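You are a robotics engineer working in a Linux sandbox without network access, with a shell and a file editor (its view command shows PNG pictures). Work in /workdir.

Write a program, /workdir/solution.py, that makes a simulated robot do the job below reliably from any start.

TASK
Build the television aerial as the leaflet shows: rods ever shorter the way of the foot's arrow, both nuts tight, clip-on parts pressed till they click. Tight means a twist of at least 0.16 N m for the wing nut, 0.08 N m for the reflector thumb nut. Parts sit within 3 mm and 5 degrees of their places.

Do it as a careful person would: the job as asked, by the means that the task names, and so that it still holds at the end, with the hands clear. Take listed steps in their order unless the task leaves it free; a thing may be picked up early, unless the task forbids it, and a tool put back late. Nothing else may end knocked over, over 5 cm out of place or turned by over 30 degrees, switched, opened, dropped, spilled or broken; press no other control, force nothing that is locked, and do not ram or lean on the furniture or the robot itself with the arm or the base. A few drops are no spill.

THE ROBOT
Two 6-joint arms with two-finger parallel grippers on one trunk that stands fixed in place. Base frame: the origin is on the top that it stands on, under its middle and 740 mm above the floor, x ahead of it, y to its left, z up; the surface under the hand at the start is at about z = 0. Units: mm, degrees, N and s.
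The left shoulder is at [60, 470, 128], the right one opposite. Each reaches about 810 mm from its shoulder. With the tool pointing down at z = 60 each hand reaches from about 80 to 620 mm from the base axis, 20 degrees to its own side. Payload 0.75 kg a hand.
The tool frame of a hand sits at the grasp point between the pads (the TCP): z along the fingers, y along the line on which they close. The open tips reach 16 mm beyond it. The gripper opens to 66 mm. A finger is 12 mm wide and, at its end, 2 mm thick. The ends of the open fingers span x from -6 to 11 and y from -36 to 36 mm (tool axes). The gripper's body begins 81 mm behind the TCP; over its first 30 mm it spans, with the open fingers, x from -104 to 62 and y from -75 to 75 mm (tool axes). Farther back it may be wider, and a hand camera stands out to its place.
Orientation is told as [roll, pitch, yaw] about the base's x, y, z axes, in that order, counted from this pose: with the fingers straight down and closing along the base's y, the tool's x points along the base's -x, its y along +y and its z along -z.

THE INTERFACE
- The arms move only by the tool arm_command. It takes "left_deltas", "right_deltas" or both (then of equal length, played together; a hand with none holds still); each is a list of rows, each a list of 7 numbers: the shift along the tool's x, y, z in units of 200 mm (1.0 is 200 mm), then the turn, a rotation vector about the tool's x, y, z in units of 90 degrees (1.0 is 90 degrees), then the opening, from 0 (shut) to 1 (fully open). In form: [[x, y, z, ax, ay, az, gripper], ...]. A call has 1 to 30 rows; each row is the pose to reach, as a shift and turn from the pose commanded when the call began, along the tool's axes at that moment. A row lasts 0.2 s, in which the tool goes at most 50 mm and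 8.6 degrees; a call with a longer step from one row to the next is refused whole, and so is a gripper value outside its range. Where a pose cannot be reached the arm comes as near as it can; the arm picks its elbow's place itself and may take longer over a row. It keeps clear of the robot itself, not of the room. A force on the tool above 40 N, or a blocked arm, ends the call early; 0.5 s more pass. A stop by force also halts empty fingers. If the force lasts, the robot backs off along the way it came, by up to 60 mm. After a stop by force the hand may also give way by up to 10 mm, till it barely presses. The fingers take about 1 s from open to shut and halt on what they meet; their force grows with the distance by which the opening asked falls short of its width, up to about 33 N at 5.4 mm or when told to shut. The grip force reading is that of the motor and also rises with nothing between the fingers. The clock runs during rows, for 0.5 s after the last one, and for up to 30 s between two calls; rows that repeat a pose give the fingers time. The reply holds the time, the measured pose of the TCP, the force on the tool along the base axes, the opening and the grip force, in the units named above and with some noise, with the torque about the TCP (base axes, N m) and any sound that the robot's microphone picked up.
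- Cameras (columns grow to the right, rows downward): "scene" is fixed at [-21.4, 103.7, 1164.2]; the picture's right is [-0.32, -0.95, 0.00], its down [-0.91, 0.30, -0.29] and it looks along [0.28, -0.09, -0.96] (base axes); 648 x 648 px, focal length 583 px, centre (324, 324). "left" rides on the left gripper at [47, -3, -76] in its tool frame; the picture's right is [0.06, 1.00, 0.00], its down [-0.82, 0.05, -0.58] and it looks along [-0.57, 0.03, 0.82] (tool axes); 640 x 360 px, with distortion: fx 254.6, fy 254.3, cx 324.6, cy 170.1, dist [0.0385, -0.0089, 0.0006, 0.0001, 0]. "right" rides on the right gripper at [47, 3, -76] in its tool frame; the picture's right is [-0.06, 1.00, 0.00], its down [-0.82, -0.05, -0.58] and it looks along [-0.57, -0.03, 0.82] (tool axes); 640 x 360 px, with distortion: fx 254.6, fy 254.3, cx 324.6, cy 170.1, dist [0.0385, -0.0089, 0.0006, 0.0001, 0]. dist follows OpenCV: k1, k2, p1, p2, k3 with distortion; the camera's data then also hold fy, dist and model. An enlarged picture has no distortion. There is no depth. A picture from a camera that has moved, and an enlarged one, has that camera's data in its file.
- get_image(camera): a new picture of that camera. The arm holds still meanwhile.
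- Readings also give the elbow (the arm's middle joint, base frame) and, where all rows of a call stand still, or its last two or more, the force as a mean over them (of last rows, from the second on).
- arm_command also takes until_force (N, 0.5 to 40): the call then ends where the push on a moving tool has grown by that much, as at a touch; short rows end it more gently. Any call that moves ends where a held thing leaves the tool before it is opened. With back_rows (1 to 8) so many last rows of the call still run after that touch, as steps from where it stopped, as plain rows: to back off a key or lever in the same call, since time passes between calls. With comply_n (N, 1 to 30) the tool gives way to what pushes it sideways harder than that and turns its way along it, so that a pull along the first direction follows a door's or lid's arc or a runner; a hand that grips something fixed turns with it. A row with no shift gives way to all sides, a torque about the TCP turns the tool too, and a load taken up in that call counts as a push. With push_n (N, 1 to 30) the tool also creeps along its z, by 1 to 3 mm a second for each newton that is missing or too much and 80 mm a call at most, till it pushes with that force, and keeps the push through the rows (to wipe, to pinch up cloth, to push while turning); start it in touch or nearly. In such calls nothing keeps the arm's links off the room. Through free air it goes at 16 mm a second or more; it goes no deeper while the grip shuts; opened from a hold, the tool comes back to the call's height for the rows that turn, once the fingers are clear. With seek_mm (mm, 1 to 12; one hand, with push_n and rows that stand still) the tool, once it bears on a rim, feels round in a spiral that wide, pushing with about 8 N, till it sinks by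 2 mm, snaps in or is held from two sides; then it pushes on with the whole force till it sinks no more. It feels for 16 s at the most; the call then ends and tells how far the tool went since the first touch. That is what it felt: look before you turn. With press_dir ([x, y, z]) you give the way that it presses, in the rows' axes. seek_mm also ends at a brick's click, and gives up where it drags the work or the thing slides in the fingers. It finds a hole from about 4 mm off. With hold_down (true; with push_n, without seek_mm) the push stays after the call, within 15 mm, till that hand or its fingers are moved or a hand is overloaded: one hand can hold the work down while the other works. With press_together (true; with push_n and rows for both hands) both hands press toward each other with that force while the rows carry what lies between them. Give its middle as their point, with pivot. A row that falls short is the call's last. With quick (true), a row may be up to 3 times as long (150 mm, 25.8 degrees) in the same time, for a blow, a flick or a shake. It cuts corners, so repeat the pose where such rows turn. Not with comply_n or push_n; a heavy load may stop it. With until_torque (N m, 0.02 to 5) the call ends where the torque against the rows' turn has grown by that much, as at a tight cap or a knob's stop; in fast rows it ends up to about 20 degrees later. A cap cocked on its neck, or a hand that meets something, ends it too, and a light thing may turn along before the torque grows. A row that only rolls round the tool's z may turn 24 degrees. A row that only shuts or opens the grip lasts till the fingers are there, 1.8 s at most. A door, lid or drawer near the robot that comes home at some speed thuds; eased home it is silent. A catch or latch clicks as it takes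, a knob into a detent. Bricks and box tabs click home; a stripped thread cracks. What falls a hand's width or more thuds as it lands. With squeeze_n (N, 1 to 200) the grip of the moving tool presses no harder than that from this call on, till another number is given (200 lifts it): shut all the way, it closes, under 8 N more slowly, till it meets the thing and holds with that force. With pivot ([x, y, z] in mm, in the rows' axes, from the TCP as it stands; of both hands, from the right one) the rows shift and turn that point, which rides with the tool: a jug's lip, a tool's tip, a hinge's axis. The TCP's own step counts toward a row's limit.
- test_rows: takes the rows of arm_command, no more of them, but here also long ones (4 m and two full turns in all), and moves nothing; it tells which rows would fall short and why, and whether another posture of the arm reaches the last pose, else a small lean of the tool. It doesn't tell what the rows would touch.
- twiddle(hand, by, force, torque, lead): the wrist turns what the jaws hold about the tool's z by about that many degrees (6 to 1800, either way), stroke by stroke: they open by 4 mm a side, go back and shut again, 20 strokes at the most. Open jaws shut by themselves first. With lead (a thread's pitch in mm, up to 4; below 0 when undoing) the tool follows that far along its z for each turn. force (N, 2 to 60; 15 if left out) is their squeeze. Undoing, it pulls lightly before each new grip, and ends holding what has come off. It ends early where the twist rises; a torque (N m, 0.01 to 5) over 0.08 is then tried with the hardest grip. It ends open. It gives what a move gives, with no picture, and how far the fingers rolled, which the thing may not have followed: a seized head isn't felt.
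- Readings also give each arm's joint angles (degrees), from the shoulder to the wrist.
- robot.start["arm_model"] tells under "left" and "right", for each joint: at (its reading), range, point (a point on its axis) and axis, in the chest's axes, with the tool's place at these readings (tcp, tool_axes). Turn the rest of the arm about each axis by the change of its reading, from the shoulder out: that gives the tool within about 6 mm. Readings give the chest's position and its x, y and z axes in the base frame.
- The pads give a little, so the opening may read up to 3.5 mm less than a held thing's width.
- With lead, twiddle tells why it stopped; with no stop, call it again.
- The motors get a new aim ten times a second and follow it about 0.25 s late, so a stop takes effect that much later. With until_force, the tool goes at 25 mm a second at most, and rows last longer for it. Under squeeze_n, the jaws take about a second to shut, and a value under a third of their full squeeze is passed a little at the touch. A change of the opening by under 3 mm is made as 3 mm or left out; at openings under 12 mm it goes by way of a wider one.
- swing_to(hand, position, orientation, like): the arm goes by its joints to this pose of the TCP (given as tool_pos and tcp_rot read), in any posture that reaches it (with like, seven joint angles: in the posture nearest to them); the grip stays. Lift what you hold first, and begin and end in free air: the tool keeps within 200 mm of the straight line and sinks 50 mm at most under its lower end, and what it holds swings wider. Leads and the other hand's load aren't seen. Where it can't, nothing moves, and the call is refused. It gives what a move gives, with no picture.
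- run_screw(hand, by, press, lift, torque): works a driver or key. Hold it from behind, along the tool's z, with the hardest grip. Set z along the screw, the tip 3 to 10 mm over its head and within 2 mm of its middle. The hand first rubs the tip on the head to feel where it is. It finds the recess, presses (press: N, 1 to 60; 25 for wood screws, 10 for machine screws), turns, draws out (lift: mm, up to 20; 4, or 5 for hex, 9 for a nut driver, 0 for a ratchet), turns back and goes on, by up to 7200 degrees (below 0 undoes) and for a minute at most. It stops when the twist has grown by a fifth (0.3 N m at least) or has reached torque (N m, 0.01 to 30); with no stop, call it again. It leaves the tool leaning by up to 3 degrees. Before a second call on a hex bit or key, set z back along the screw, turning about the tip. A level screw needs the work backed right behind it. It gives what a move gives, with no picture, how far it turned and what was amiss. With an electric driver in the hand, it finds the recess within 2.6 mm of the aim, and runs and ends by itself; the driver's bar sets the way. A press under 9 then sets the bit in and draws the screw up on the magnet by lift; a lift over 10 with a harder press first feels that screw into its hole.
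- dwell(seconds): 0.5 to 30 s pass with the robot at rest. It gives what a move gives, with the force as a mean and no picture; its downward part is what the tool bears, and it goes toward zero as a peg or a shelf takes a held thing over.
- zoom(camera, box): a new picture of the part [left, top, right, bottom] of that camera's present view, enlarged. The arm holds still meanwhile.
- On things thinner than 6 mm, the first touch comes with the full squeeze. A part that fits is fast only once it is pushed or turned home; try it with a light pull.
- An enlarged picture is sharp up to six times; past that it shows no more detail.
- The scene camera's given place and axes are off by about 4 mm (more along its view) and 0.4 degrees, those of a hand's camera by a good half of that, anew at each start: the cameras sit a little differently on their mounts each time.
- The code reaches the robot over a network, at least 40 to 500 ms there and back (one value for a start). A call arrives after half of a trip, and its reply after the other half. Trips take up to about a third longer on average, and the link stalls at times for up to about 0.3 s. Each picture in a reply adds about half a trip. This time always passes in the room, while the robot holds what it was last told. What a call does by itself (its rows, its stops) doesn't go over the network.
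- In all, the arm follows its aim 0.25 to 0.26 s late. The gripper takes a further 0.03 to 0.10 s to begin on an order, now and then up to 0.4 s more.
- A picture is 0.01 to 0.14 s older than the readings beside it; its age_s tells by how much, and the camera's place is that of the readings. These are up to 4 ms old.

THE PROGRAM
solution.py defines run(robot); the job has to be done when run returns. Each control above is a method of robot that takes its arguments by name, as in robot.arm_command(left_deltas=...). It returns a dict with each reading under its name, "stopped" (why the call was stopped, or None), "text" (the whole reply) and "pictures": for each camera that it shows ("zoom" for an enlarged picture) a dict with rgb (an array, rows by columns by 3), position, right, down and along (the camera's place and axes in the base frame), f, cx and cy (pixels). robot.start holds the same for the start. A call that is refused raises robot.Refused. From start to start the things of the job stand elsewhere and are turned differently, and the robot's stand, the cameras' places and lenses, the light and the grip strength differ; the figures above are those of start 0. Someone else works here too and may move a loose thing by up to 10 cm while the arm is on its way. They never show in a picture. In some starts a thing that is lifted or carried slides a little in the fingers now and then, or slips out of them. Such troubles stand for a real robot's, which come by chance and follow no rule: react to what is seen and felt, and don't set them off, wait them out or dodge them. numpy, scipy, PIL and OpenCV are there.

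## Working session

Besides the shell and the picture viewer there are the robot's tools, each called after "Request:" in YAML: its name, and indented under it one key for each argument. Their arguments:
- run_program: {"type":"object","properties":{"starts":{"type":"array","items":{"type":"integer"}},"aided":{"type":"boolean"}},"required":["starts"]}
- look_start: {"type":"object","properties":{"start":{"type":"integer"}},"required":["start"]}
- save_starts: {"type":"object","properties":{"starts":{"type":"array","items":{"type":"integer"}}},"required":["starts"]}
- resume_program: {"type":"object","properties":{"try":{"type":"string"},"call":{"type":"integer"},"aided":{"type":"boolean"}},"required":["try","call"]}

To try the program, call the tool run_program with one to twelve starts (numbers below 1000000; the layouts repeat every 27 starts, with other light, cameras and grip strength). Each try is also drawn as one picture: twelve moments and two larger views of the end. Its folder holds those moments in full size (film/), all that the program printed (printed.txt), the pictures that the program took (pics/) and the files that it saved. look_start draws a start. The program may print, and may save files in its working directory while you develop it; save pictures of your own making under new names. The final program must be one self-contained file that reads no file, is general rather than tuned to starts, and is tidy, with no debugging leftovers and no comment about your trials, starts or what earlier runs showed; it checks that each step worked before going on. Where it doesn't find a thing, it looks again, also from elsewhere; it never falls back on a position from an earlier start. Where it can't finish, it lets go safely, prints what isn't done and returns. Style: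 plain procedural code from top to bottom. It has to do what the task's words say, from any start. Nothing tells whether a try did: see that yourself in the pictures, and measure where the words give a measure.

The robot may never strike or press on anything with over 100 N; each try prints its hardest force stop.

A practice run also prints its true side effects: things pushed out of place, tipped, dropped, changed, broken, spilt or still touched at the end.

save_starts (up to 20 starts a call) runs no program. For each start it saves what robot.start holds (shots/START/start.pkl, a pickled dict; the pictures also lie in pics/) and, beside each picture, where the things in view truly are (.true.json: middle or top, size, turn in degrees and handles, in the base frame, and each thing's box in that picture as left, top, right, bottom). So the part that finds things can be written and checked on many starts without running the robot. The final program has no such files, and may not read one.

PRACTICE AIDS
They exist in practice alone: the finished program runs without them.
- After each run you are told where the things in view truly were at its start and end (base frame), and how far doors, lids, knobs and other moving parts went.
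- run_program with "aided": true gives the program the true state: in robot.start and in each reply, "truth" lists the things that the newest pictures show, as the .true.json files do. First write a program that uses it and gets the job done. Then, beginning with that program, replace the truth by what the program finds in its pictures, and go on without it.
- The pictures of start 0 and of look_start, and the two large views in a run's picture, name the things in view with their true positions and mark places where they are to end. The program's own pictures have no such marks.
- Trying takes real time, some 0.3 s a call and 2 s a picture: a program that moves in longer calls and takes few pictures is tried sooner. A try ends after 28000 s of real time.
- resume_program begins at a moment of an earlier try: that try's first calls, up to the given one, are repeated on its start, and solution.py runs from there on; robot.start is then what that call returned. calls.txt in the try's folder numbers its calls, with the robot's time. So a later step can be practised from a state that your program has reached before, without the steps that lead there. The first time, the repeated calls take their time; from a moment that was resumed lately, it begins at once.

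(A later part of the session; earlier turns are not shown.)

```bash
cd /workdir; cat src/00_kin.py src/10_solids.py src/20_parts.py
```

```text
import itertools
import cv2
import numpy as np
from scipy.optimize import least_squares
from scipy.spatial import cKDTree
from scipy.spatial.transform import Rotation

# ---------------------------------------------------------------- poses (4 x 4, mm)

EX, EY, EZ = np.eye(3)


def unit(v):
    v = np.asarray(v, float)
    return v / max(np.linalg.norm(v), 1e-12)


def rot(axis, degrees):
    return cv2.Rodrigues(unit(axis) * np.radians(degrees))[0]


def rotvec(R):
    return Rotation.from_matrix(R[:3, :3]).as_rotvec()


def pose(p=(0, 0, 0), R=None):
    T = np.eye(4)
    T[:3, 3] = p
    if R is not None:
        T[:3, :3] = R
    return T


def inv(T):
    return pose(-T[:3, :3].T @ T[:3, 3], T[:3, :3].T)


def apply(T, points):
    return np.asarray(points, float) @ T[:3, :3].T + T[:3, 3]


def shifted(T, v):
    return pose(v) @ T


def frame(p, y, z):
    """The pose at p with this z axis and a y axis as near to y as can be."""
    z = unit(z)
    x = unit(np.cross(y, z))
    return pose(p, np.column_stack([x, np.cross(z, x), z]))


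def gap(A, B):
    """Distance (mm) and angle (degrees) between two poses."""
    cosine = (np.trace(A[:3, :3].T @ B[:3, :3]) - 1) / 2
    return np.linalg.norm(A[:3, 3] - B[:3, 3]), np.degrees(np.arccos(np.clip(cosine, -1, 1)))


def between(A, B, t):
    turn = cv2.Rodrigues(t * rotvec(A[:3, :3].T @ B[:3, :3]))[0]
    return pose(A[:3, 3] + t * (B[:3, 3] - A[:3, 3]), A[:3, :3] @ turn)


# ---------------------------------------------------------------- arm kinematics

HANDS = ("left", "right")
OTHER = {"left": "right", "right": "left"}
SIDE = {"left": -1, "right": 1}
SHOULDER = {"left": np.array([60.0, 470.0, 127.8]), "right": np.array([60.0, -470.0, 127.8])}
UPPER_ARM, FOREARM, WRIST_TO_TCP = np.array([60.0, 0.0, 300.0]), 300.0, 199.8
JOINT_RANGE = np.array([[-120, 130], [-70, 68], [22, 165], [-110, 110], [8, 123], [-171, 171]], float)
FINGERS_DOWN = np.diag([-1.0, 1.0, -1.0])


def joint_turn(axis, degrees):
    """Turns about the y (1) or z (2) axis, for any array of angles."""
    i, j = (axis + 1) % 3, (axis + 2) % 3
    T = np.zeros(np.shape(degrees) + (4, 4))
    T[..., 3, 3] = T[..., axis, axis] = 1
    T[..., i, i] = T[..., j, j] = np.cos(np.radians(degrees))
    T[..., j, i] = np.sin(np.radians(degrees))
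    T[..., i, j] = -T[..., j, i]
    return T


def links(hand, q):
    """The frames after each of the six joints, and last the tool's (q may hold many postures)."""
    s, q = SIDE[hand], np.asarray(q, float)
    steps = ((SHOULDER[hand], 2, s), (0, 1, 1), (UPPER_ARM, 1, 1), (EZ * FOREARM, 2, s), (0, 1, 1), (0, 2, s))
    T, out = np.eye(4), []
    for joint, (offset, axis, sign) in enumerate(steps):
        T = T @ pose(offset) @ joint_turn(axis, sign * q[..., joint])
        out.append(T)
    return out + [T @ pose(EZ * WRIST_TO_TCP)]


def posture(hand, T):
    """The elbow-up joint angles that put the tool at T (one pose or many)."""
    w = T[..., :3, 3] - WRIST_TO_TCP * T[..., :3, 2] - SHOULDER[hand]
    upper, reach = np.linalg.norm(UPPER_ARM), np.linalg.norm(w, axis=-1)
    crank = np.degrees(np.arctan2(UPPER_ARM[0], UPPER_ARM[2]))
    bend = np.degrees(np.arccos(np.clip((reach ** 2 - upper ** 2 - FOREARM ** 2) / (2 * upper * FOREARM), -1, 1)))
    rise = np.degrees(np.arccos(np.clip((reach ** 2 + upper ** 2 - FOREARM ** 2) / (2 * upper * reach), -1, 1)))
    q1 = np.degrees(np.arctan2(w[..., 1], w[..., 0]))
    q2 = np.degrees(np.arctan2(np.hypot(w[..., 0], w[..., 1]), w[..., 2])) - rise - crank
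    q3 = bend + crank
    W = joint_turn(1, -q2 - q3) @ joint_turn(2, -q1) @ T
    q4 = np.degrees(np.arctan2(W[..., 1, 2], W[..., 0, 2]))
    q5 = np.degrees(np.arccos(np.clip(W[..., 2, 2], -1, 1)))
    q6 = np.degrees(np.arctan2(W[..., 2, 1], -W[..., 2, 0]))
    return np.stack([SIDE[hand] * q1, q2, q3, SIDE[hand] * q4, q5, SIDE[hand] * q6], -1)


def joint_room(q):
    """How many degrees the posture keeps from the ends of the working range."""
    return np.minimum(q - JOINT_RANGE[:, 0], JOINT_RANGE[:, 1] - q).min(-1)


def tool_pose(position, angles):
    return pose(position, Rotation.from_euler("xyz", angles, degrees=True).as_matrix() @ FINGERS_DOWN)


def tool_angles(T):
    return Rotation.from_matrix(T[:3, :3] @ FINGERS_DOWN).as_euler("xyz", degrees=True)


# ---------------------------------------------------------------- shapes: unions of convex solids

def loft(a, b, colour, smooth=False, caps=True):
    """The convex solid between two polygons with matching corners."""
    a, b = np.array(a, float), np.array(b, float)
    centre, n = np.vstack([a, b]).mean(0), len(a)
    a2, b2 = np.roll(a, -1, 0), np.roll(b, -1, 0)
    normals = np.vstack([np.cross(b2 - a, b - a2), np.cross(a, a2).sum(0), np.cross(b, b2).sum(0)])
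    on = np.vstack([(a + b + a2 + b2) / 4, a.mean(0), b.mean(0)])
    normals *= np.sign(np.sum(normals * (on - centre), 1))[:, None] / np.linalg.norm(normals, axis=1)[:, None]
    edges = [(a[i], b[i], normals[i], normals[(i - 1) % n], smooth) for i in range(n)]
    if caps:
        edges += [(a[i], a2[i], normals[i], normals[n], False) for i in range(n)]
        edges += [(b[i], b2[i], normals[i], normals[n + 1], False) for i in range(n)]
    return {"planes": np.column_stack([normals, np.sum(normals * on, 1)]), "edges": edges,
            "corners": np.vstack([a, b]), "colour": colour, "size": np.linalg.norm(np.vstack([a, b]) - centre, axis=1).max()}


def prism(outline, axis, low, high, colour):
    """An outline in the other two axes, drawn out along axis 0, 1 or 2."""
    return loft(np.insert(np.array(outline, float), axis, low, 1),
                np.insert(np.array(outline, float), axis, high, 1), colour)


def span(size):
    return (-size / 2, size / 2) if np.isscalar(size) else size


def block(x, y, z, colour):
    """A box; each extent is a centred size or a (low, high) pair."""
    (x0, x1), (y0, y1) = span(x), span(y)
    return prism([(x0, y0), (x1, y0), (x1, y1), (x0, y1)], 2, *span(z), colour)


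def circle(centre, axis, diameter, sides):
    u = unit(np.cross(axis, EY if abs(unit(axis)[1]) < 0.9 else EX))
    angles = np.arange(sides)[:, None] * 2 * np.pi / sides
    return np.array(centre) + diameter / 2 * (np.cos(angles) * u + np.sin(angles) * np.cross(unit(axis), u))


def tube(p, q, diameter, colour, end=None, sides=16, caps=True):
    axis = np.subtract(q, p)
    return loft(circle(p, axis, diameter, sides), circle(q, axis, end or diameter, sides), colour, sides > 6, caps)


def post(x, z0, z1, diameter, colour, end=None, sides=20):
    return tube((x, 0, z0), (x, 0, z1), diameter, colour, end, sides)


def mark(outline, normal):
    """A closed line drawn on a face."""
    outline, normal = np.array(outline, float), np.array(normal, float)
    return {"edges": [(p, q, normal, normal, False) for p, q in zip(outline, np.roll(outline, -1, 0))]}


def hole(x, z, diameter, facing=1):
    return mark(circle((x, 0, z), EZ, diameter, 16), EZ * facing)


def mirrored(make):
    return [piece for s in (1, -1) for piece in make(s)]


def depth_outside(shape, points):
    """For each point, about how far it lies outside each solid (below zero: inside)."""
    planes = shape["planes"]
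    return np.maximum.reduceat(points @ planes[:, :3].T - planes[:, 3], shape["first"], axis=1)


def make_shape(pieces, step=0.7):
    """Joins solids and marks and samples their edges; seams in a flush face are no edges."""
    solids = [s for s in pieces if "planes" in s]
    edges = [(*e, s.get("colour")) for s in pieces for e in s["edges"]]
    shape = {"solids": solids, "planes": np.vstack([s["planes"] for s in solids]),
             "first": np.cumsum([0] + [len(s["planes"]) for s in solids[:-1]]),
             "corners": np.vstack([s["corners"] for s in solids])}
    p, q, na, nb, smooth, colour = (np.array(column) for column in zip(*edges))
    counts = np.maximum(1, np.round(np.linalg.norm(q - p, axis=1) / step).astype(int))
    index = np.repeat(np.arange(len(edges)), counts)
    share = np.concatenate([(np.arange(n) + 0.5) / n for n in counts])
    points = p[index] + share[:, None] * (q - p)[index]

    def covered(offsets):
        chunks = np.array_split(points + offsets[index], 1 + len(points) // 2000)
        return np.concatenate([depth_outside(shape, c).min(1) < 0 for c in chunks])

    past_a, past_b = covered(0.1 * na - 0.05 * nb), covered(0.1 * nb - 0.05 * na)
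    real = np.where(covered(0.1 * (na + nb)), past_a != past_b, ~past_a & ~past_b)
    index, share, points = index[real], share[real], points[real]
    along = (q - p) / np.linalg.norm(q - p, axis=1)[:, None]
    shape.update(points=points, along=along[index], na=na[index], nb=nb[index], smooth=smooth[index],
                 colour=colour[index], edge=index, share=share, ends=(p, q),
                 haze=np.where(smooth & (counts * step > 20), 0.3, 0.08)[index])
    shape["probes"] = points[np.unique(np.round(points / 3.0), axis=0, return_index=True)[1]]
    shape["low"], shape["high"] = shape["corners"].min(0), shape["corners"].max(0)
    shape["centre"] = (shape["low"] + shape["high"]) / 2
    shape["radius"] = np.linalg.norm(shape["corners"] - shape["centre"], axis=1).max()
    return shape

# ---------------------------------------------------------------- the kit (x: the way of the arrow, z: up)

RODS = {"red": (200, -55), "orange": (188, 44), "yellow": (176, 84),
        "green": (164, 124), "blue": (152, 164), "white": (140, 202)}  # length, place on the boom
STUD_AT, DIPOLE_AT = -170, -120


def channel(x, width, leg, web, colour, gap=None):
    """An upturned U that straddles the boom; z = 0 is where it lies on the boom."""
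    inner, outer = (gap or P('ch_in', 15.6)) / 2, width / 2
    return [block(x, width, (0, web), colour)] + mirrored(lambda s: [prism(
        [(s * inner, 0), (s * outer, 0), (s * outer, -leg), (s * (inner + P('ch_cw', 1.5)), -leg),
         (s * inner, P('ch_ch', 1.5) - leg)], 0, *span(x), colour)])


def walls(x, y, wall, z, colour):
    return mirrored(lambda s: [block(sorted((s * x / 2, s * (x / 2 - wall))), y, z, colour),
                               block(x - 2 * wall, sorted((s * y / 2, s * (y / 2 - wall))), z, colour)])


def rod_pieces(colour):
    half, height = RODS[colour][0] / 2, P('rod_z', 7.5)
    return channel(14, P('rod_w', 21.6), P('rod_leg', 12.0), P('rod_top', 13.0), colour) + [
        tube((0, -half, height), (0, half, height), P('rod_d', 5.0), "metal", sides=12)]


def foot_pieces():
    top, outer, inner = P('foot_t', 10.0), P('sock_o', 30.6), P('sock_i', 22.6)
    arrow = [(P('ar0', 50.0), -4), (P('ar1', 80.0), -4), (P('ar1', 80.0), -P('ar2', 11.0)), (P('ar3', 100.0), 0),
             (P('ar1', 80.0), P('ar2', 11.0)), (P('ar1', 80.0), 4), (P('ar0', 50.0), 4)]
    across = P('sock_c', 26.6)
    return [block(240, 110, (0, top), "dark"), mark([(x, y, top) for x, y in arrow], EZ)] + mirrored(
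        lambda s: [block(sorted((s * inner / 2, s * outer / 2)), across, (top, 40), "black"),
                   block(across, sorted((s * inner / 2, s * outer / 2)), (top, 40), "black")])


def mast_pieces():
    low, seat, rim = P('mast_low', 92.0), P('mast_seat', 96.0), P('mast_rim', 102.0)
    width, inner = P('mast_w', 21.6), P('mast_in', 15.6)
    return [block(20, 20, (0, low), "metal"), block(64, width, (low, seat), "black"),
            post(0, seat, 119, P('bolt_d', 4.6), "metal", sides=12), post(0, 119, 121, 4, "metal", sides=12)] + mirrored(
        lambda s: [block(64, sorted((s * inner / 2, s * width / 2)), (seat, rim), "black")])


def boom_pieces():
    pegs = [P('p0', -120.0), P('p1', -55.0), P('p2', 44.0), P('p3', 84.0), P('p4', 124.0), P('p5', 164.0), P('p6', 202.0)]
    return [block(420, 15, (-15, 0), "metal"), hole(0, 0, P('boom_hole', 6.0)), hole(0, -15, P('boom_hole', 6.0), -1),
            post(P('stud', -170.0), 0, P('stud_h', 9.5), P('stud_d', 3.6), "metal", sides=10)] + [
        post(x, 0, P('peg_h', 2.2), P('peg_d', 3.6), "metal", sides=10) for x in pegs]


def clamp_pieces():
    web = P('cl_web', 3.0)
    return channel(30, P('cl_w', 21.6), P('cl_leg', 8.0), web, "metal") + [
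        hole(0, web, P('cl_hole', 6.0)), hole(0, 0, P('cl_hole', 6.0), -1)]


def wing_nut_pieces():
    wing = [(P('w0x', 6.0), P('w0z', 2.0)), (P('w1x', 17.0), P('w1z', 9.0)), (P('w2x', 18.0), P('w2z', 17.0)),
            (P('w3x', 11.0), P('w3z', 17.0)), (P('w4x', 5.0), P('w4z', 9.0))]
    hub = P('hub_h', 9.0)
    return [post(0, 0, hub, P('hub_d', 13.6), "metal"), hole(0, hub, P('w_hole', 5.4)), hole(0, 0, P('w_hole', 5.4), -1)] + mirrored(
        lambda s: [prism([(s * x, z) for x, z in wing], 1, *span(P('wing_t', 3.0)), "metal")])


def reflector_pieces():
    back, web, width = P('rf_back', -40.0), P('rf_web', 3.0), P('rf_w', 21.6)
    bars = (P('rf_z0', 15.0), P('rf_z1', 48.0), P('rf_z2', 80.0))
    x = P('rf_x', -34.0)
    return channel((back, P('rf_front', 10.0)), width, P('rf_leg', 11.0), web, "black") + [
        block((P('rf_p0', -40.0), P('rf_p1', -28.0)), P('rf_pw', 14.0), (web, P('rf_top', 89.0)), "black"),
        hole(0, web, P('rf_hole', 4.8))] + [
        tube((x, -125, z), (x, 125, z), P('rf_d', 6.0), "metal", sides=12) for z in bars]


def thumb_nut_pieces():
    collar = P('th_c', 4.0)
    return [post(0, 0, collar, P('th_cd', 11.0), "brass"), post(0, collar, P('th_h', 14.0), P('th_d', 15.7), "brass"),
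            hole(0, P('th_h', 14.0), P('th_hole', 4.4)), hole(0, 0, P('th_hole', 4.4), -1)]


def dipole_pieces():
    floor, rim, z, x, reach = P('dp_floor', 6.0), P('dp_rim', 24.0), P('dp_z', 11.0), P('dp_x', 11.0), P('dp_r', 102.0)
    bend = [(x * np.cos(a), reach + x * np.sin(a), z) for a in np.radians([0, 45, 90, 135, 180])]
    path = [(x, 22, z)] + bend + [(-x, 22, z)]
    loop = mirrored(lambda s: [tube(np.multiply(p, (1, s, 1)), np.multiply(q, (1, s, 1)), P('dp_d', 6.0), "metal", sides=10,
                                    caps=False) for p, q in zip(path, path[1:])])
    return (channel(P('dp_l', 30.0), P('dp_w', 21.6), P('dp_leg', 12.0), P('dp_web', 3.0), "black")
            + [block(38, 44, (P('dp_web', 3.0), floor), "black")] + walls(38, 44, P('dp_wall', 3.0), (floor, rim), "black") + loop)


def balun_pieces():
    board, nut, neck = P('bl_t', 1.6), P('bl_hex', 12.0), P('bl_neck', 27.0)
    hexagon = [(P('bl_hd', 6.4) * np.cos(a), P('bl_hd', 6.4) * np.sin(a)) for a in np.radians(np.arange(6) * 60)]
    return [block(P('bl_x', 31.0), P('bl_y', 37.0), (0, board), "board"), prism(hexagon, 2, board, nut, "mixed"),
            post(0, nut, neck, P('bl_d', 9.4), "brass"), post(0, neck, P('bl_top', 31.0), P('bl_d', 9.4), "brass", end=P('bl_e', 4.0))] + mirrored(
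        lambda s: [block(P('bl_cx', 12.0), sorted((s * P('bl_c0', 9.5), s * P('bl_c1', 15.0))), (board, P('bl_cz', 5.6)), "mixed")])


def lid_pieces():
    top, skirt = P('ld_top', 3.0), P('ld_skirt', 7.0)
    x, y = P('ld_x', 43.0), P('ld_y', 49.0)
    return [block(x, y, (0, top), "grey"), hole(0, top, P('ld_hole', 10.4)), hole(0, 0, P('ld_hole', 10.4), -1)] + walls(
        x, y, 2, (-skirt, 0), "grey")


def cap_pieces():
    d, h = P('cap_d', 16.0), P('cap_h', 15.0)
    return [post(0, 0, h, d, "red"), post(0, h, P('cap_top', 17.0), d, "red", end=P('cap_e', 11.3)), hole(0, 0, P('cap_hole', 10.0), -1)]


def finger_pieces(s, sections):
    """One finger, with y = 0 at its pad, from its cross-sections (z, x from, x to, y from, y to)."""
    rings = [[(x0, s * y0, z), (x1, s * y0, z), (x1, s * y1, z), (x0, s * y1, z)] for z, x0, x1, y0, y1 in sections]
    return [loft(a, b, "black") for a, b in zip(rings, rings[1:])]


FINGER_AS_SEEN = [(16, -1.4, 8.7, -0.4, 0.2), (-30, -14.9, 18.2, 2.7, 19.7), (-50, -29, 30, 5.5, 26), (-81, -25, 25, 7, 27)]
FINGER_HULL = [(16.3, -2, 9.3, -0.2, 1.2), (-50, -29.5, 30.5, 3, 27), (-81, -27, 27, 4, 28)]


def board_pieces():
    top, w = P('rest_top', 20.0), P('rest_w', 14.0)
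    rests = [((P('rk0', 240.0), P('rk1', 445.0)), P('rky', 45.0)), ((P('dr0', -338.0), P('dr1', -302.0)), P('dry', 20.0)),
             ((P('rr0', -423.0), P('rr1', -367.0)), P('dry', 20.0))]
    x, y, a, b, c, h = P('mh_x', -255.0), P('mh_y', -112.0), P('mh_a', 11.0), P('mh_b', 17.0), P('mh_c', 9.0), P('mh_h', 18.0)
    holder = mirrored(lambda s: [block(sorted((x + s * a, x + s * b)), (y - c, y + c), (8, h), "wood"),
                                 block((x - c, x + c), sorted((y + s * a, y + s * b)), (8, h), "wood")])
    return [block(P('bd_x', 900.0), P('bd_y', 340.0), (0, 8), "mat")] + holder + [
        block(along, (at - w / 2, at + w / 2), (8, top), "wood") for along, at in rests]


def leaflet_pieces():
    """The card on its stand; it faces -y."""
    return [prism([(0, 6), (153, 260), (153, 0), (0, 0)], 0, -210, 210, "white")]


def tray_pieces():
    return [block(P('tr_x', 170.0), P('tr_y', 340.0), (0, 8), "mat")]


PIECES = {"board": board_pieces, "tray": tray_pieces, "leaflet": leaflet_pieces, "foot": foot_pieces, "mast": mast_pieces,
          "boom": boom_pieces, "clamp": clamp_pieces,
          "wing nut": wing_nut_pieces, "reflector": reflector_pieces, "thumb nut": thumb_nut_pieces,
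          "dipole": dipole_pieces, "balun": balun_pieces, "lid": lid_pieces, "cap": cap_pieces}
SHAPES = {name: make_shape(pieces(), 2.0 if name in ("board", "tray", "leaflet") else 0.7) for name, pieces in PIECES.items()}
SHAPES.update({colour: make_shape(rod_pieces(colour)) for colour in RODS})

# The leaflet's steps in order. For each part: what it goes on, its place there, the turn after which it fits again,
# and how far over its place it first meets what it goes on.
STEPS = {"mast": ("foot", (0, 0, 14), 180, 26), "boom": ("mast", (0, 0, 111), 360, 25),
         "clamp": ("boom", (0, 0, 0), 180, 10), "wing nut": ("boom", (0, 0, 3), 30, 7),
         "reflector": ("boom", (STUD_AT, 0, 0), 360, 12), "thumb nut": ("boom", (STUD_AT, 0, 3.7), 30, 5.6),
         "dipole": ("boom", (DIPOLE_AT, 0, 0), 180, 12), "balun": ("dipole", (0, 0, 7), 180, 17),
         "lid": ("dipole", (0, 0, 25), 180, 13), "cap": ("dipole", (0, 0, 27), 30, 11),
         **{colour: ("boom", (x, 0, 0), 180, 12) for colour, (_, x) in RODS.items()}}
ROUND = ("thumb nut", "cap")
SOFT = {"cap": 4}   # parts that give in a grip, and how hard they may be squeezed
```

```bash
cd /workdir; cat src/30_vision.py src/40_space.py
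```

```text
# ---------------------------------------------------------------- seeing: fit the edges of known shapes to pictures
# A body is a dict with a pose "T" and a "shape"; a camera is a dict with a pose "T".

def camera_pose(picture):
    axes = np.column_stack([picture["right"], picture["down"], picture["along"]])
    return pose(picture["position"], Rotation.from_matrix(axes).as_matrix())


def make_view(picture, camera):
    image = cv2.GaussianBlur(np.asarray(picture["rgb"], np.float32), (0, 0), 0.8)
    slope = np.linalg.norm(image[::3, 2::3][:, :-1] - image[::3, :-2:3][:, :-1], axis=2) / 2
    grain = np.median(slope / (image[::3, 2::3][:, :-1].mean(2) + 30))
    return {"camera": camera, "f": picture["f"], "centre": np.array([picture["cx"], picture["cy"]]) - 0.5,
            "image": image, "size": np.array(image.shape[1::-1]), "faint": max(0.008, 2.0 * grain)}


def project(view, points):
    """Pixels of points that are given in the camera's frame."""
    return view["centre"] + view["f"] * points[..., :2] / np.maximum(points[..., 2:], 1e-3)


def hidden(points, eye, body, grow):
    """Which of the points (room frame) the body hides from the eye."""
    back = inv(body["T"])
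    points, eye, shape = apply(back, points), apply(back, eye), body["shape"]
    rays = points - eye
    share = np.clip((shape["centre"] - eye) @ rays.T / np.sum(rays * rays, 1), 0, 1)
    near = np.linalg.norm(eye + share[:, None] * rays - shape["centre"], axis=1) < shape["radius"] + grow + 1
    out = np.zeros(len(points), bool)
    if near.any():
        normals, offsets = shape["planes"][:, :3].astype(np.float32), (shape["planes"][:, 3] + grow).astype(np.float32)
        start = points[near].astype(np.float32) @ normals.T - offsets
        fall = start - (normals @ eye.astype(np.float32) - offsets)
        cross = start / np.where(np.abs(fall) < 1e-6, np.float32(1e-6), fall)
        enter = np.maximum.reduceat(np.where(fall >= 0, cross, np.float32(0)), shape["first"], axis=1)
        leave = np.minimum.reduceat(np.where(fall < 0, cross, np.float32(1)), shape["first"], axis=1)
        out[near] = np.any(np.minimum(leave, 1) > np.maximum(enter, 0), axis=1)
    return out


def blind(view):
    """The parts of the robot that hide things in the view; some of them ride with the camera."""
    return [dict(body, T=view["camera"]["T"] @ body["T"]) if "rides" in body else body for body in view.get("blind", ())]


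def outline(view, body, others=(), most=300, border=4):
    """The body's visible edge samples: their indices, pixels, normals in the picture and depths."""
    shape = body["shape"]
    M = inv(view["camera"]["T"]) @ body["T"]
    eye = inv(M)[:3, 3]
    rays = eye - shape["points"]
    fa, fb = np.einsum("ij,ij->i", rays, shape["na"]) > 0, np.einsum("ij,ij->i", rays, shape["nb"]) > 0
    index = np.flatnonzero(np.where(shape["smooth"], fa != fb, fa | fb))
    local = apply(M, shape["points"][index])
    pixels = project(view, local)
    tangents = project(view, local + 0.1 * shape["along"][index] @ M[:3, :3].T) - pixels
    length = np.linalg.norm(tangents, axis=1)
    keep = (local[:, 2] > 20) & np.all((pixels > border) & (pixels < view["size"] - 1 - border), 1)
    keep = np.flatnonzero(keep & (length * local[:, 2] > 0.025 * view["f"]))
    keep = keep[::1 + len(keep) // (2 * most)]
    points, eye = apply(body["T"], shape["points"][index[keep]]), view["camera"]["T"][:3, 3]
    free = ~hidden(points, eye, body, -0.06)
    for other in [*others, *blind(view)]:
        if other is not body and free.any():
            free[free] = ~hidden(points[free], eye, other, other.get("halo", -0.3))
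    keep = keep[free]
    keep = keep[np.unique(np.linspace(0, len(keep) - 1, min(most, len(keep))).astype(int))]
    normals = tangents[keep, ::-1] * [1, -1] / length[keep, None]
    return index[keep], pixels[keep], normals, local[keep, 2]


def edges_across(view, pixels, normals, reach):
    """The four strongest edges along each normal: their offsets and strengths (0 to 1)."""
    steps = np.arange(-reach - 2, reach + 3, dtype=np.float32)
    aside = np.array([-2.5, 0, 2.5])[None, :, None, None] * (normals[:, ::-1] * [1, -1])[:, None, None, :]
    grid = pixels[:, None, None, :] + aside + steps[None, None, :, None] * normals[:, None, None, :]
    profile = cv2.remap(view["image"], grid.reshape(-1, len(steps), 2).astype(np.float32), None, cv2.INTER_LINEAR,
                        borderMode=cv2.BORDER_REPLICATE).reshape(len(pixels), 3, len(steps), 3).mean(1)
    slope = np.linalg.norm(profile[:, 2:] - profile[:, :-2], axis=2) / 2
    before, here, after = slope[:, :-2], slope[:, 1:-1], slope[:, 2:]
    contrast = np.where((here >= before) & (here > after), here / (profile[:, 2:-2].mean(2) + 30), 0)
    offsets = steps[2:-2] + (after - before) / np.maximum(2 * (2 * here - before - after), 1e-6)
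    best = np.argsort(-contrast, axis=1)[:, :4]
    contrast = np.take_along_axis(contrast, best, 1)
    strength = contrast ** 2 / (contrast ** 2 + (2 * view["faint"]) ** 2)
    return np.take_along_axis(offsets, best, 1), strength * (0.5 + 0.5 * contrast / (contrast[:, :1] + 1e-6))


def edge_maps(view, shrink):
    """For eight directions, how near each pixel of the shrunk picture is to an edge with that normal."""
    if ("edges", shrink) not in view:
        image = cv2.resize(view["image"], None, fx=1 / shrink, fy=1 / shrink, interpolation=cv2.INTER_AREA)
        level = 8 * (cv2.blur(image, (3, 3)).mean(2) + 30)
        gx, gy = cv2.Sobel(image, cv2.CV_32F, 1, 0), cv2.Sobel(image, cv2.CV_32F, 0, 1)
        c, s = (gx * gx - gy * gy).sum(2) / level ** 2, 2 * (gx * gy).sum(2) / level ** 2
        power = np.hypot(c, s) + 1e-9
        strength = power / (power + (2.5 * view["faint"] * shrink ** 0.5) ** 2)
        strength *= power / cv2.dilate(power, np.ones((3, 3)))
        maps = []
        for angle in np.arange(8) * np.pi / 4:
            response = strength * np.maximum((c * float(np.cos(angle)) + s * float(np.sin(angle))) / power, 0) ** 2
            near = np.maximum(response, 0.8 * cv2.dilate(response, np.ones((3, 3))))
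            maps.append(np.maximum(near, 0.45 * cv2.dilate(response, np.ones((5, 5)))))
        view["edges", shrink] = np.array(maps, np.float32)
    return view["edges", shrink]


def slide_scores(maps, layers, pixels, reach, size):
    """The mean of the maps under the pixels, for every shift of up to reach pixels."""
    total = np.zeros((2 * reach + 1, 2 * reach + 1), np.float32)
    width, height = map(int, size)
    for layer, (u, v) in zip(layers.tolist(), np.round(pixels).astype(int).tolist()):
        u0, v0, u1, v1 = max(u - reach, 0), max(v - reach, 0), min(u + reach + 1, width), min(v + reach + 1, height)
        if u1 > u0 and v1 > v0:
            total[v0 - v + reach:v1 - v + reach, u0 - u + reach:u1 - u + reach] += maps[layer][v0:v1, u0:u1]
    return total / max(len(pixels), 1)


def directions(normals):
    return np.round(np.arctan2(normals[:, 1], normals[:, 0]) * 8 / np.pi).astype(int) % 8


def best_shift(view, pixels, normals, reach):
    """The shift of up to reach pixels that lays the samples on edges best."""
    shrink = 2 if reach < 40 else 3 if reach < 90 else 4
    small = int(reach / shrink) + 1
    maps = edge_maps(view, shrink)
    scores = slide_scores(maps, directions(normals), (pixels + 0.5) / shrink - 0.5, small, maps.shape[:0:-1])
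    steps = np.arange(-small, small + 1)
    scores -= 0.06 * np.hypot(*np.meshgrid(steps, steps)) / small
    v, u = np.unravel_index(np.argmax(scores), scores.shape)
    return np.array([steps[u], steps[v]]) * shrink


def cross_matrix(v):
    return np.array([[0, -v[2], v[1]], [v[2], 0, -v[0]], [-v[1], v[0], 0]])


def tie(a, b, mm, degrees, relative=None):
    """What is known beforehand: b stays at its pose relative to a (or to the room) within so much."""
    if relative is None:
        relative = b["T"].copy() if a is None else inv(a["T"]) @ b["T"]
    return a, b, relative, 1 / np.concatenate([np.broadcast_to(mm, 3), np.radians(np.broadcast_to(degrees, 3))])


def solve_poses(matches, ties, free, blur):
    """One Gauss-Newton step on the free poses; edges count by how near they are, on the scale blur."""
    slot = {id(node): slice(6 * i, 6 * i + 6) for i, node in enumerate(free)}
    H, g = 1e-9 * np.eye(6 * len(free)), np.zeros(6 * len(free))

    def add(terms, residual, weight):
        terms = [(slot[id(node)], J) for node, J in terms if id(node) in slot]
        for rows, J in terms:
            g[rows] += J.T @ (weight * residual)
            for columns, K in terms:
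                H[rows, columns] += J.T @ (weight[:, None] * K)

    for m in matches:
        view, body, normals = m["view"], m["body"], m["normals"]
        M = inv(view["camera"]["T"]) @ body["T"]
        local = apply(M, m["points"])
        scale = view["f"] / local[:, 2]
        miss = np.sum(project(view, local) * normals, 1)[:, None] - m["at"]
        sigma = np.hypot(0.6, body["shape"]["haze"][m["index"]] * scale)
        off = miss if m["guide"] is None else m["guide"][:, None] - m["at"]
        odds = m["strength"] * np.exp(-0.5 * (off / np.maximum(sigma, blur * m["reach"])[:, None]) ** 2)
        residual = np.sum(odds * miss, 1) / (odds.sum(1) + 1e-9)
        m.update(guide=None, weight=odds.sum(1) / (odds.sum(1) + 0.15), residual=residual, sigma=sigma)
        G = scale[:, None] * np.column_stack([normals, -np.sum(normals * local[:, :2], 1) / local[:, 2]])
        B = G @ M[:3, :3]
        weight = m["weight"] / (9 * np.maximum(sigma, 0.5 * blur * m["reach"]) ** 2)
        add([(body, np.hstack([B, np.cross(m["points"], B)])), (view["camera"], np.hstack([-G, np.cross(G, local)]))],
            residual, weight)
        m["terms"] = (B, G, local, weight)
    for a, b, relative, stiffness in ties:
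        error = inv(relative if a is None else a["T"] @ relative) @ b["T"]
        back = inv(relative)
        R = back[:3, :3]
        lever = np.block([[R, cross_matrix(back[:3, 3]) @ R], [np.zeros((3, 3)), R]])
        add([(b, np.eye(6)), (a, -lever)], np.concatenate([error[:3, 3], rotvec(error)]), stiffness ** 2)
    step = -np.linalg.solve(H, g)
    for node in free:
        d = step[slot[id(node)]]
        node["T"] = node["T"] @ pose(d[:3], cv2.Rodrigues(d[3:])[0])
    return H


def outlines(views, bodies, others, most, search):
    """Each body's outline in each view, slid by up to search mm onto the edges there; a "group" slides as one."""
    for view in views:
        groups = {}
        for body in bodies:
            line = outline(view, body, others, most)
            if len(line[0]) >= 8:
                groups.setdefault(body.get("group", id(body)), []).append((body, *line))
        for group in groups.values():
            pixels, normals, depths = (np.concatenate([line[k] for line in group]) for k in (2, 3, 4))
            shift = best_shift(view, pixels, normals, search * view["f"] / np.median(depths)) if search else 0
            for body, index, pixels, normals, depths in group:
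                yield view, body, index, pixels + shift, normals, np.max(body["shape"]["haze"][index] * view["f"] / depths)


def support(matches):
    """Which share of the edges has been found, where the few across a long thing count as much as the many along it."""
    found, counts = np.zeros((2, len(matches), 6))
    for i, m in enumerate(matches):
        sector = np.round(np.arctan2(m["normals"][:, 1], m["normals"][:, 0]) * 6 / np.pi).astype(int) % 6
        found[i], counts[i] = np.bincount(sector, m["weight"] > 0.5, 6), np.bincount(sector, minlength=6)
    return np.sum(found / (counts + 12)) / (np.sum(counts / (counts + 12)) + 1e-6)


def fit(views, bodies, free, ties, others=(), search=0.0, rounds=(10, 5, 3), most=300):
    """Moves the free bodies and cameras till the bodies' edges lie on the pictures' edges.

    Notes in each body which share of its edges was "matched", out of how many "seen", and their "support"."""
    others = list(others) + [b for b in bodies if not any(b is o for o in others)]
    for turn, reach in enumerate(rounds):
        matches = []
        for view, body, index, pixels, normals, haze in outlines(views, bodies, others, most, search * (turn == 0)):
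            offsets, strength = edges_across(view, pixels, normals, max(reach, min(int(2 * haze) + 2, 10)))
            guide = np.sum(pixels * normals, 1)
            matches.append({"view": view, "body": body, "points": body["shape"]["points"][index], "index": index,
                            "normals": normals, "at": guide[:, None] + offsets, "strength": strength,
                            "guide": guide, "reach": reach})
        for blur in (0.5, 0.4, 0.3, 0.2):
            information = solve_poses(matches, ties, free, blur)
    for body in bodies:
        own = [m for m in matches if m["body"] is body]
        weights = np.concatenate([m["weight"] for m in own] + [[]])
        body.update(seen=len(weights), matched=np.sum(weights > 0.5) / max(len(weights), 1), support=support(own))
    return information, matches



# ---------------------------------------------------------------- the room, and what would touch what

WORLD = {}                             # name -> body, for all that stands on the bench
ARM = {hand: {} for hand in HANDS}     # what is known of each arm
FINGERS = {s: make_shape(finger_pieces(s, FINGER_HULL)) for s in (1, -1)}
FINGERS_SEEN = {s: make_shape(finger_pieces(s, FINGER_AS_SEEN)) for s in (1, -1)}
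FINGERTIPS = {s: make_shape(finger_pieces(s, FINGER_AS_SEEN[:2])) for s in (1, -1)}
PALM = make_shape([block(46, 152, (-108, -70), "black"), block((20, 57), 26, (-88, -66), "black"),
                   block((-105, -20), 54, (-132, -90), "black"), post(0, -235, -105, 76, "black", sides=8)], 5.0)
TURNING_PALM = make_shape([post(0, -135, -66, 215, "black", sides=12), post(0, -235, -135, 76, "black", sides=8)], 8.0)
UPPER_LINK = make_shape([tube((0, 0, 60), (0, 0, 300), 84, "black", sides=8),
                         tube((-20, 0, 300), (100, 0, 300), 100, "black", sides=8)], 15.0)
LOWER_LINK = make_shape([tube((0, 0, 0), (0, 0, 215), 70, "black", sides=8)], 10.0)
ARM_BASE = make_shape([post(0, 0, 14, 220, "black", sides=8), post(0, 14, 80, 144, "black", sides=8),
                       post(0, 80, 165, 130, "black", sides=8), block((-195, -60), 105, (0, 78), "black")], 5.0)
TRUNK = make_shape([post(0, 0, 55, 115, "black", sides=8), tube((0, 0, 30), (-150, 0, 760), 70, "black", sides=8)], 10.0)
WALLS = make_shape([block((-900, -835), (-700, 500), (0, 900), "white"), block(1800, (440, 500), (0, 900), "white")], 100.0)


def body_at(T, shape, **more):
    return {"T": T, "shape": shape, **more}


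def robot_stands():
    stands = {hand: small_pose(ARM[hand]["model"][9:15]) for hand in HANDS}
    return [body_at(stands["left"], TRUNK)] + [body_at(T @ pose(SHOULDER[hand] * [1, 1, 0]), ARM_BASE) for hand, T in stands.items()]


def fixtures():
    """What stands in the way besides the things on the bench."""
    return robot_stands() + ([body_at(WORLD["board"]["T"], WALLS)] if "board" in WORLD else [])


def finger_bodies(T, width, shapes=FINGERS):
    return [body_at(T @ pose(EY * s * width / 2), shape) for s, shape in shapes.items()]


def link_bodies(hand, q):
    model = ARM[hand]["model"]
    stand, frames = small_pose(model[9:15]), links(hand, q + joint_errors(model, q))
    return [body_at(stand @ frames[1], UPPER_LINK), body_at(stand @ frames[2], LOWER_LINK)]


def arm_bodies(hand):
    """The arm as it stands now, without what it holds."""
    arm = ARM[hand]
    return finger_bodies(arm["T"], arm["width"]) + [body_at(arm["T"], PALM)] + link_bodies(hand, arm["q"])


def standing(*but):
    """The things on the bench that no hand holds, but for the named ones."""
    held = [arm["held"] for arm in ARM.values()]
    return [body for name, body in WORLD.items() if name not in but and name not in held]


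def middle(body):
    return apply(body["T"], body["shape"]["centre"])


def lowest(body):
    return (body["shape"]["corners"] @ body["T"][2, :3]).min() + body["T"][2, 3]


def clearance(movers, obstacles, enough):
    """The least gap between the two lists of bodies (below zero: overlap), told up to enough."""
    least = enough
    if not obstacles:
        return least
    centres = np.array([middle(b) for b in obstacles])
    radii = np.array([b["shape"]["radius"] for b in obstacles])
    for mover in movers:
        apart = np.linalg.norm(centres - middle(mover), axis=1) - radii - mover["shape"]["radius"]
        for i in np.flatnonzero(apart < enough):
            for a, b in ((mover, obstacles[i]), (obstacles[i], mover)):
                shape, reach = b["shape"], max(least, 0)
                points = apply(inv(b["T"]) @ a["T"], a["shape"]["probes"])
                points = points[np.all((points > shape["low"] - reach) & (points < shape["high"] + reach), 1)]
                if len(points):
                    least = min(least, depth_outside(shape, points).min())
    return least


def hand_fits(hand, T, width, obstacles, margin, bulk=None):
    """Whether the fingers at T keep the margin, and the rest of the arm a wider one."""
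    bulk = margin + 6 if bulk is None else bulk
    q = joints_for(hand, T)
    fingers, palm, (upper, lower) = finger_bodies(T, width), body_at(T, PALM), link_bodies(hand, q)
    return (joint_room(q) > 0 and min(map(lowest, fingers)) > min(margin, 0.8) and lowest(palm) > bulk
            and clearance(fingers, obstacles, margin) >= margin and clearance([palm], obstacles, bulk) >= bulk
            and clearance([upper, lower], [b for b in obstacles if b["shape"] is not ARM_BASE], bulk) >= bulk
            and (q[4] < 60 or clearance([palm], [lower], 5) >= 5) and (q[2] < 130 or clearance([palm], [upper], 5) >= 5))
```

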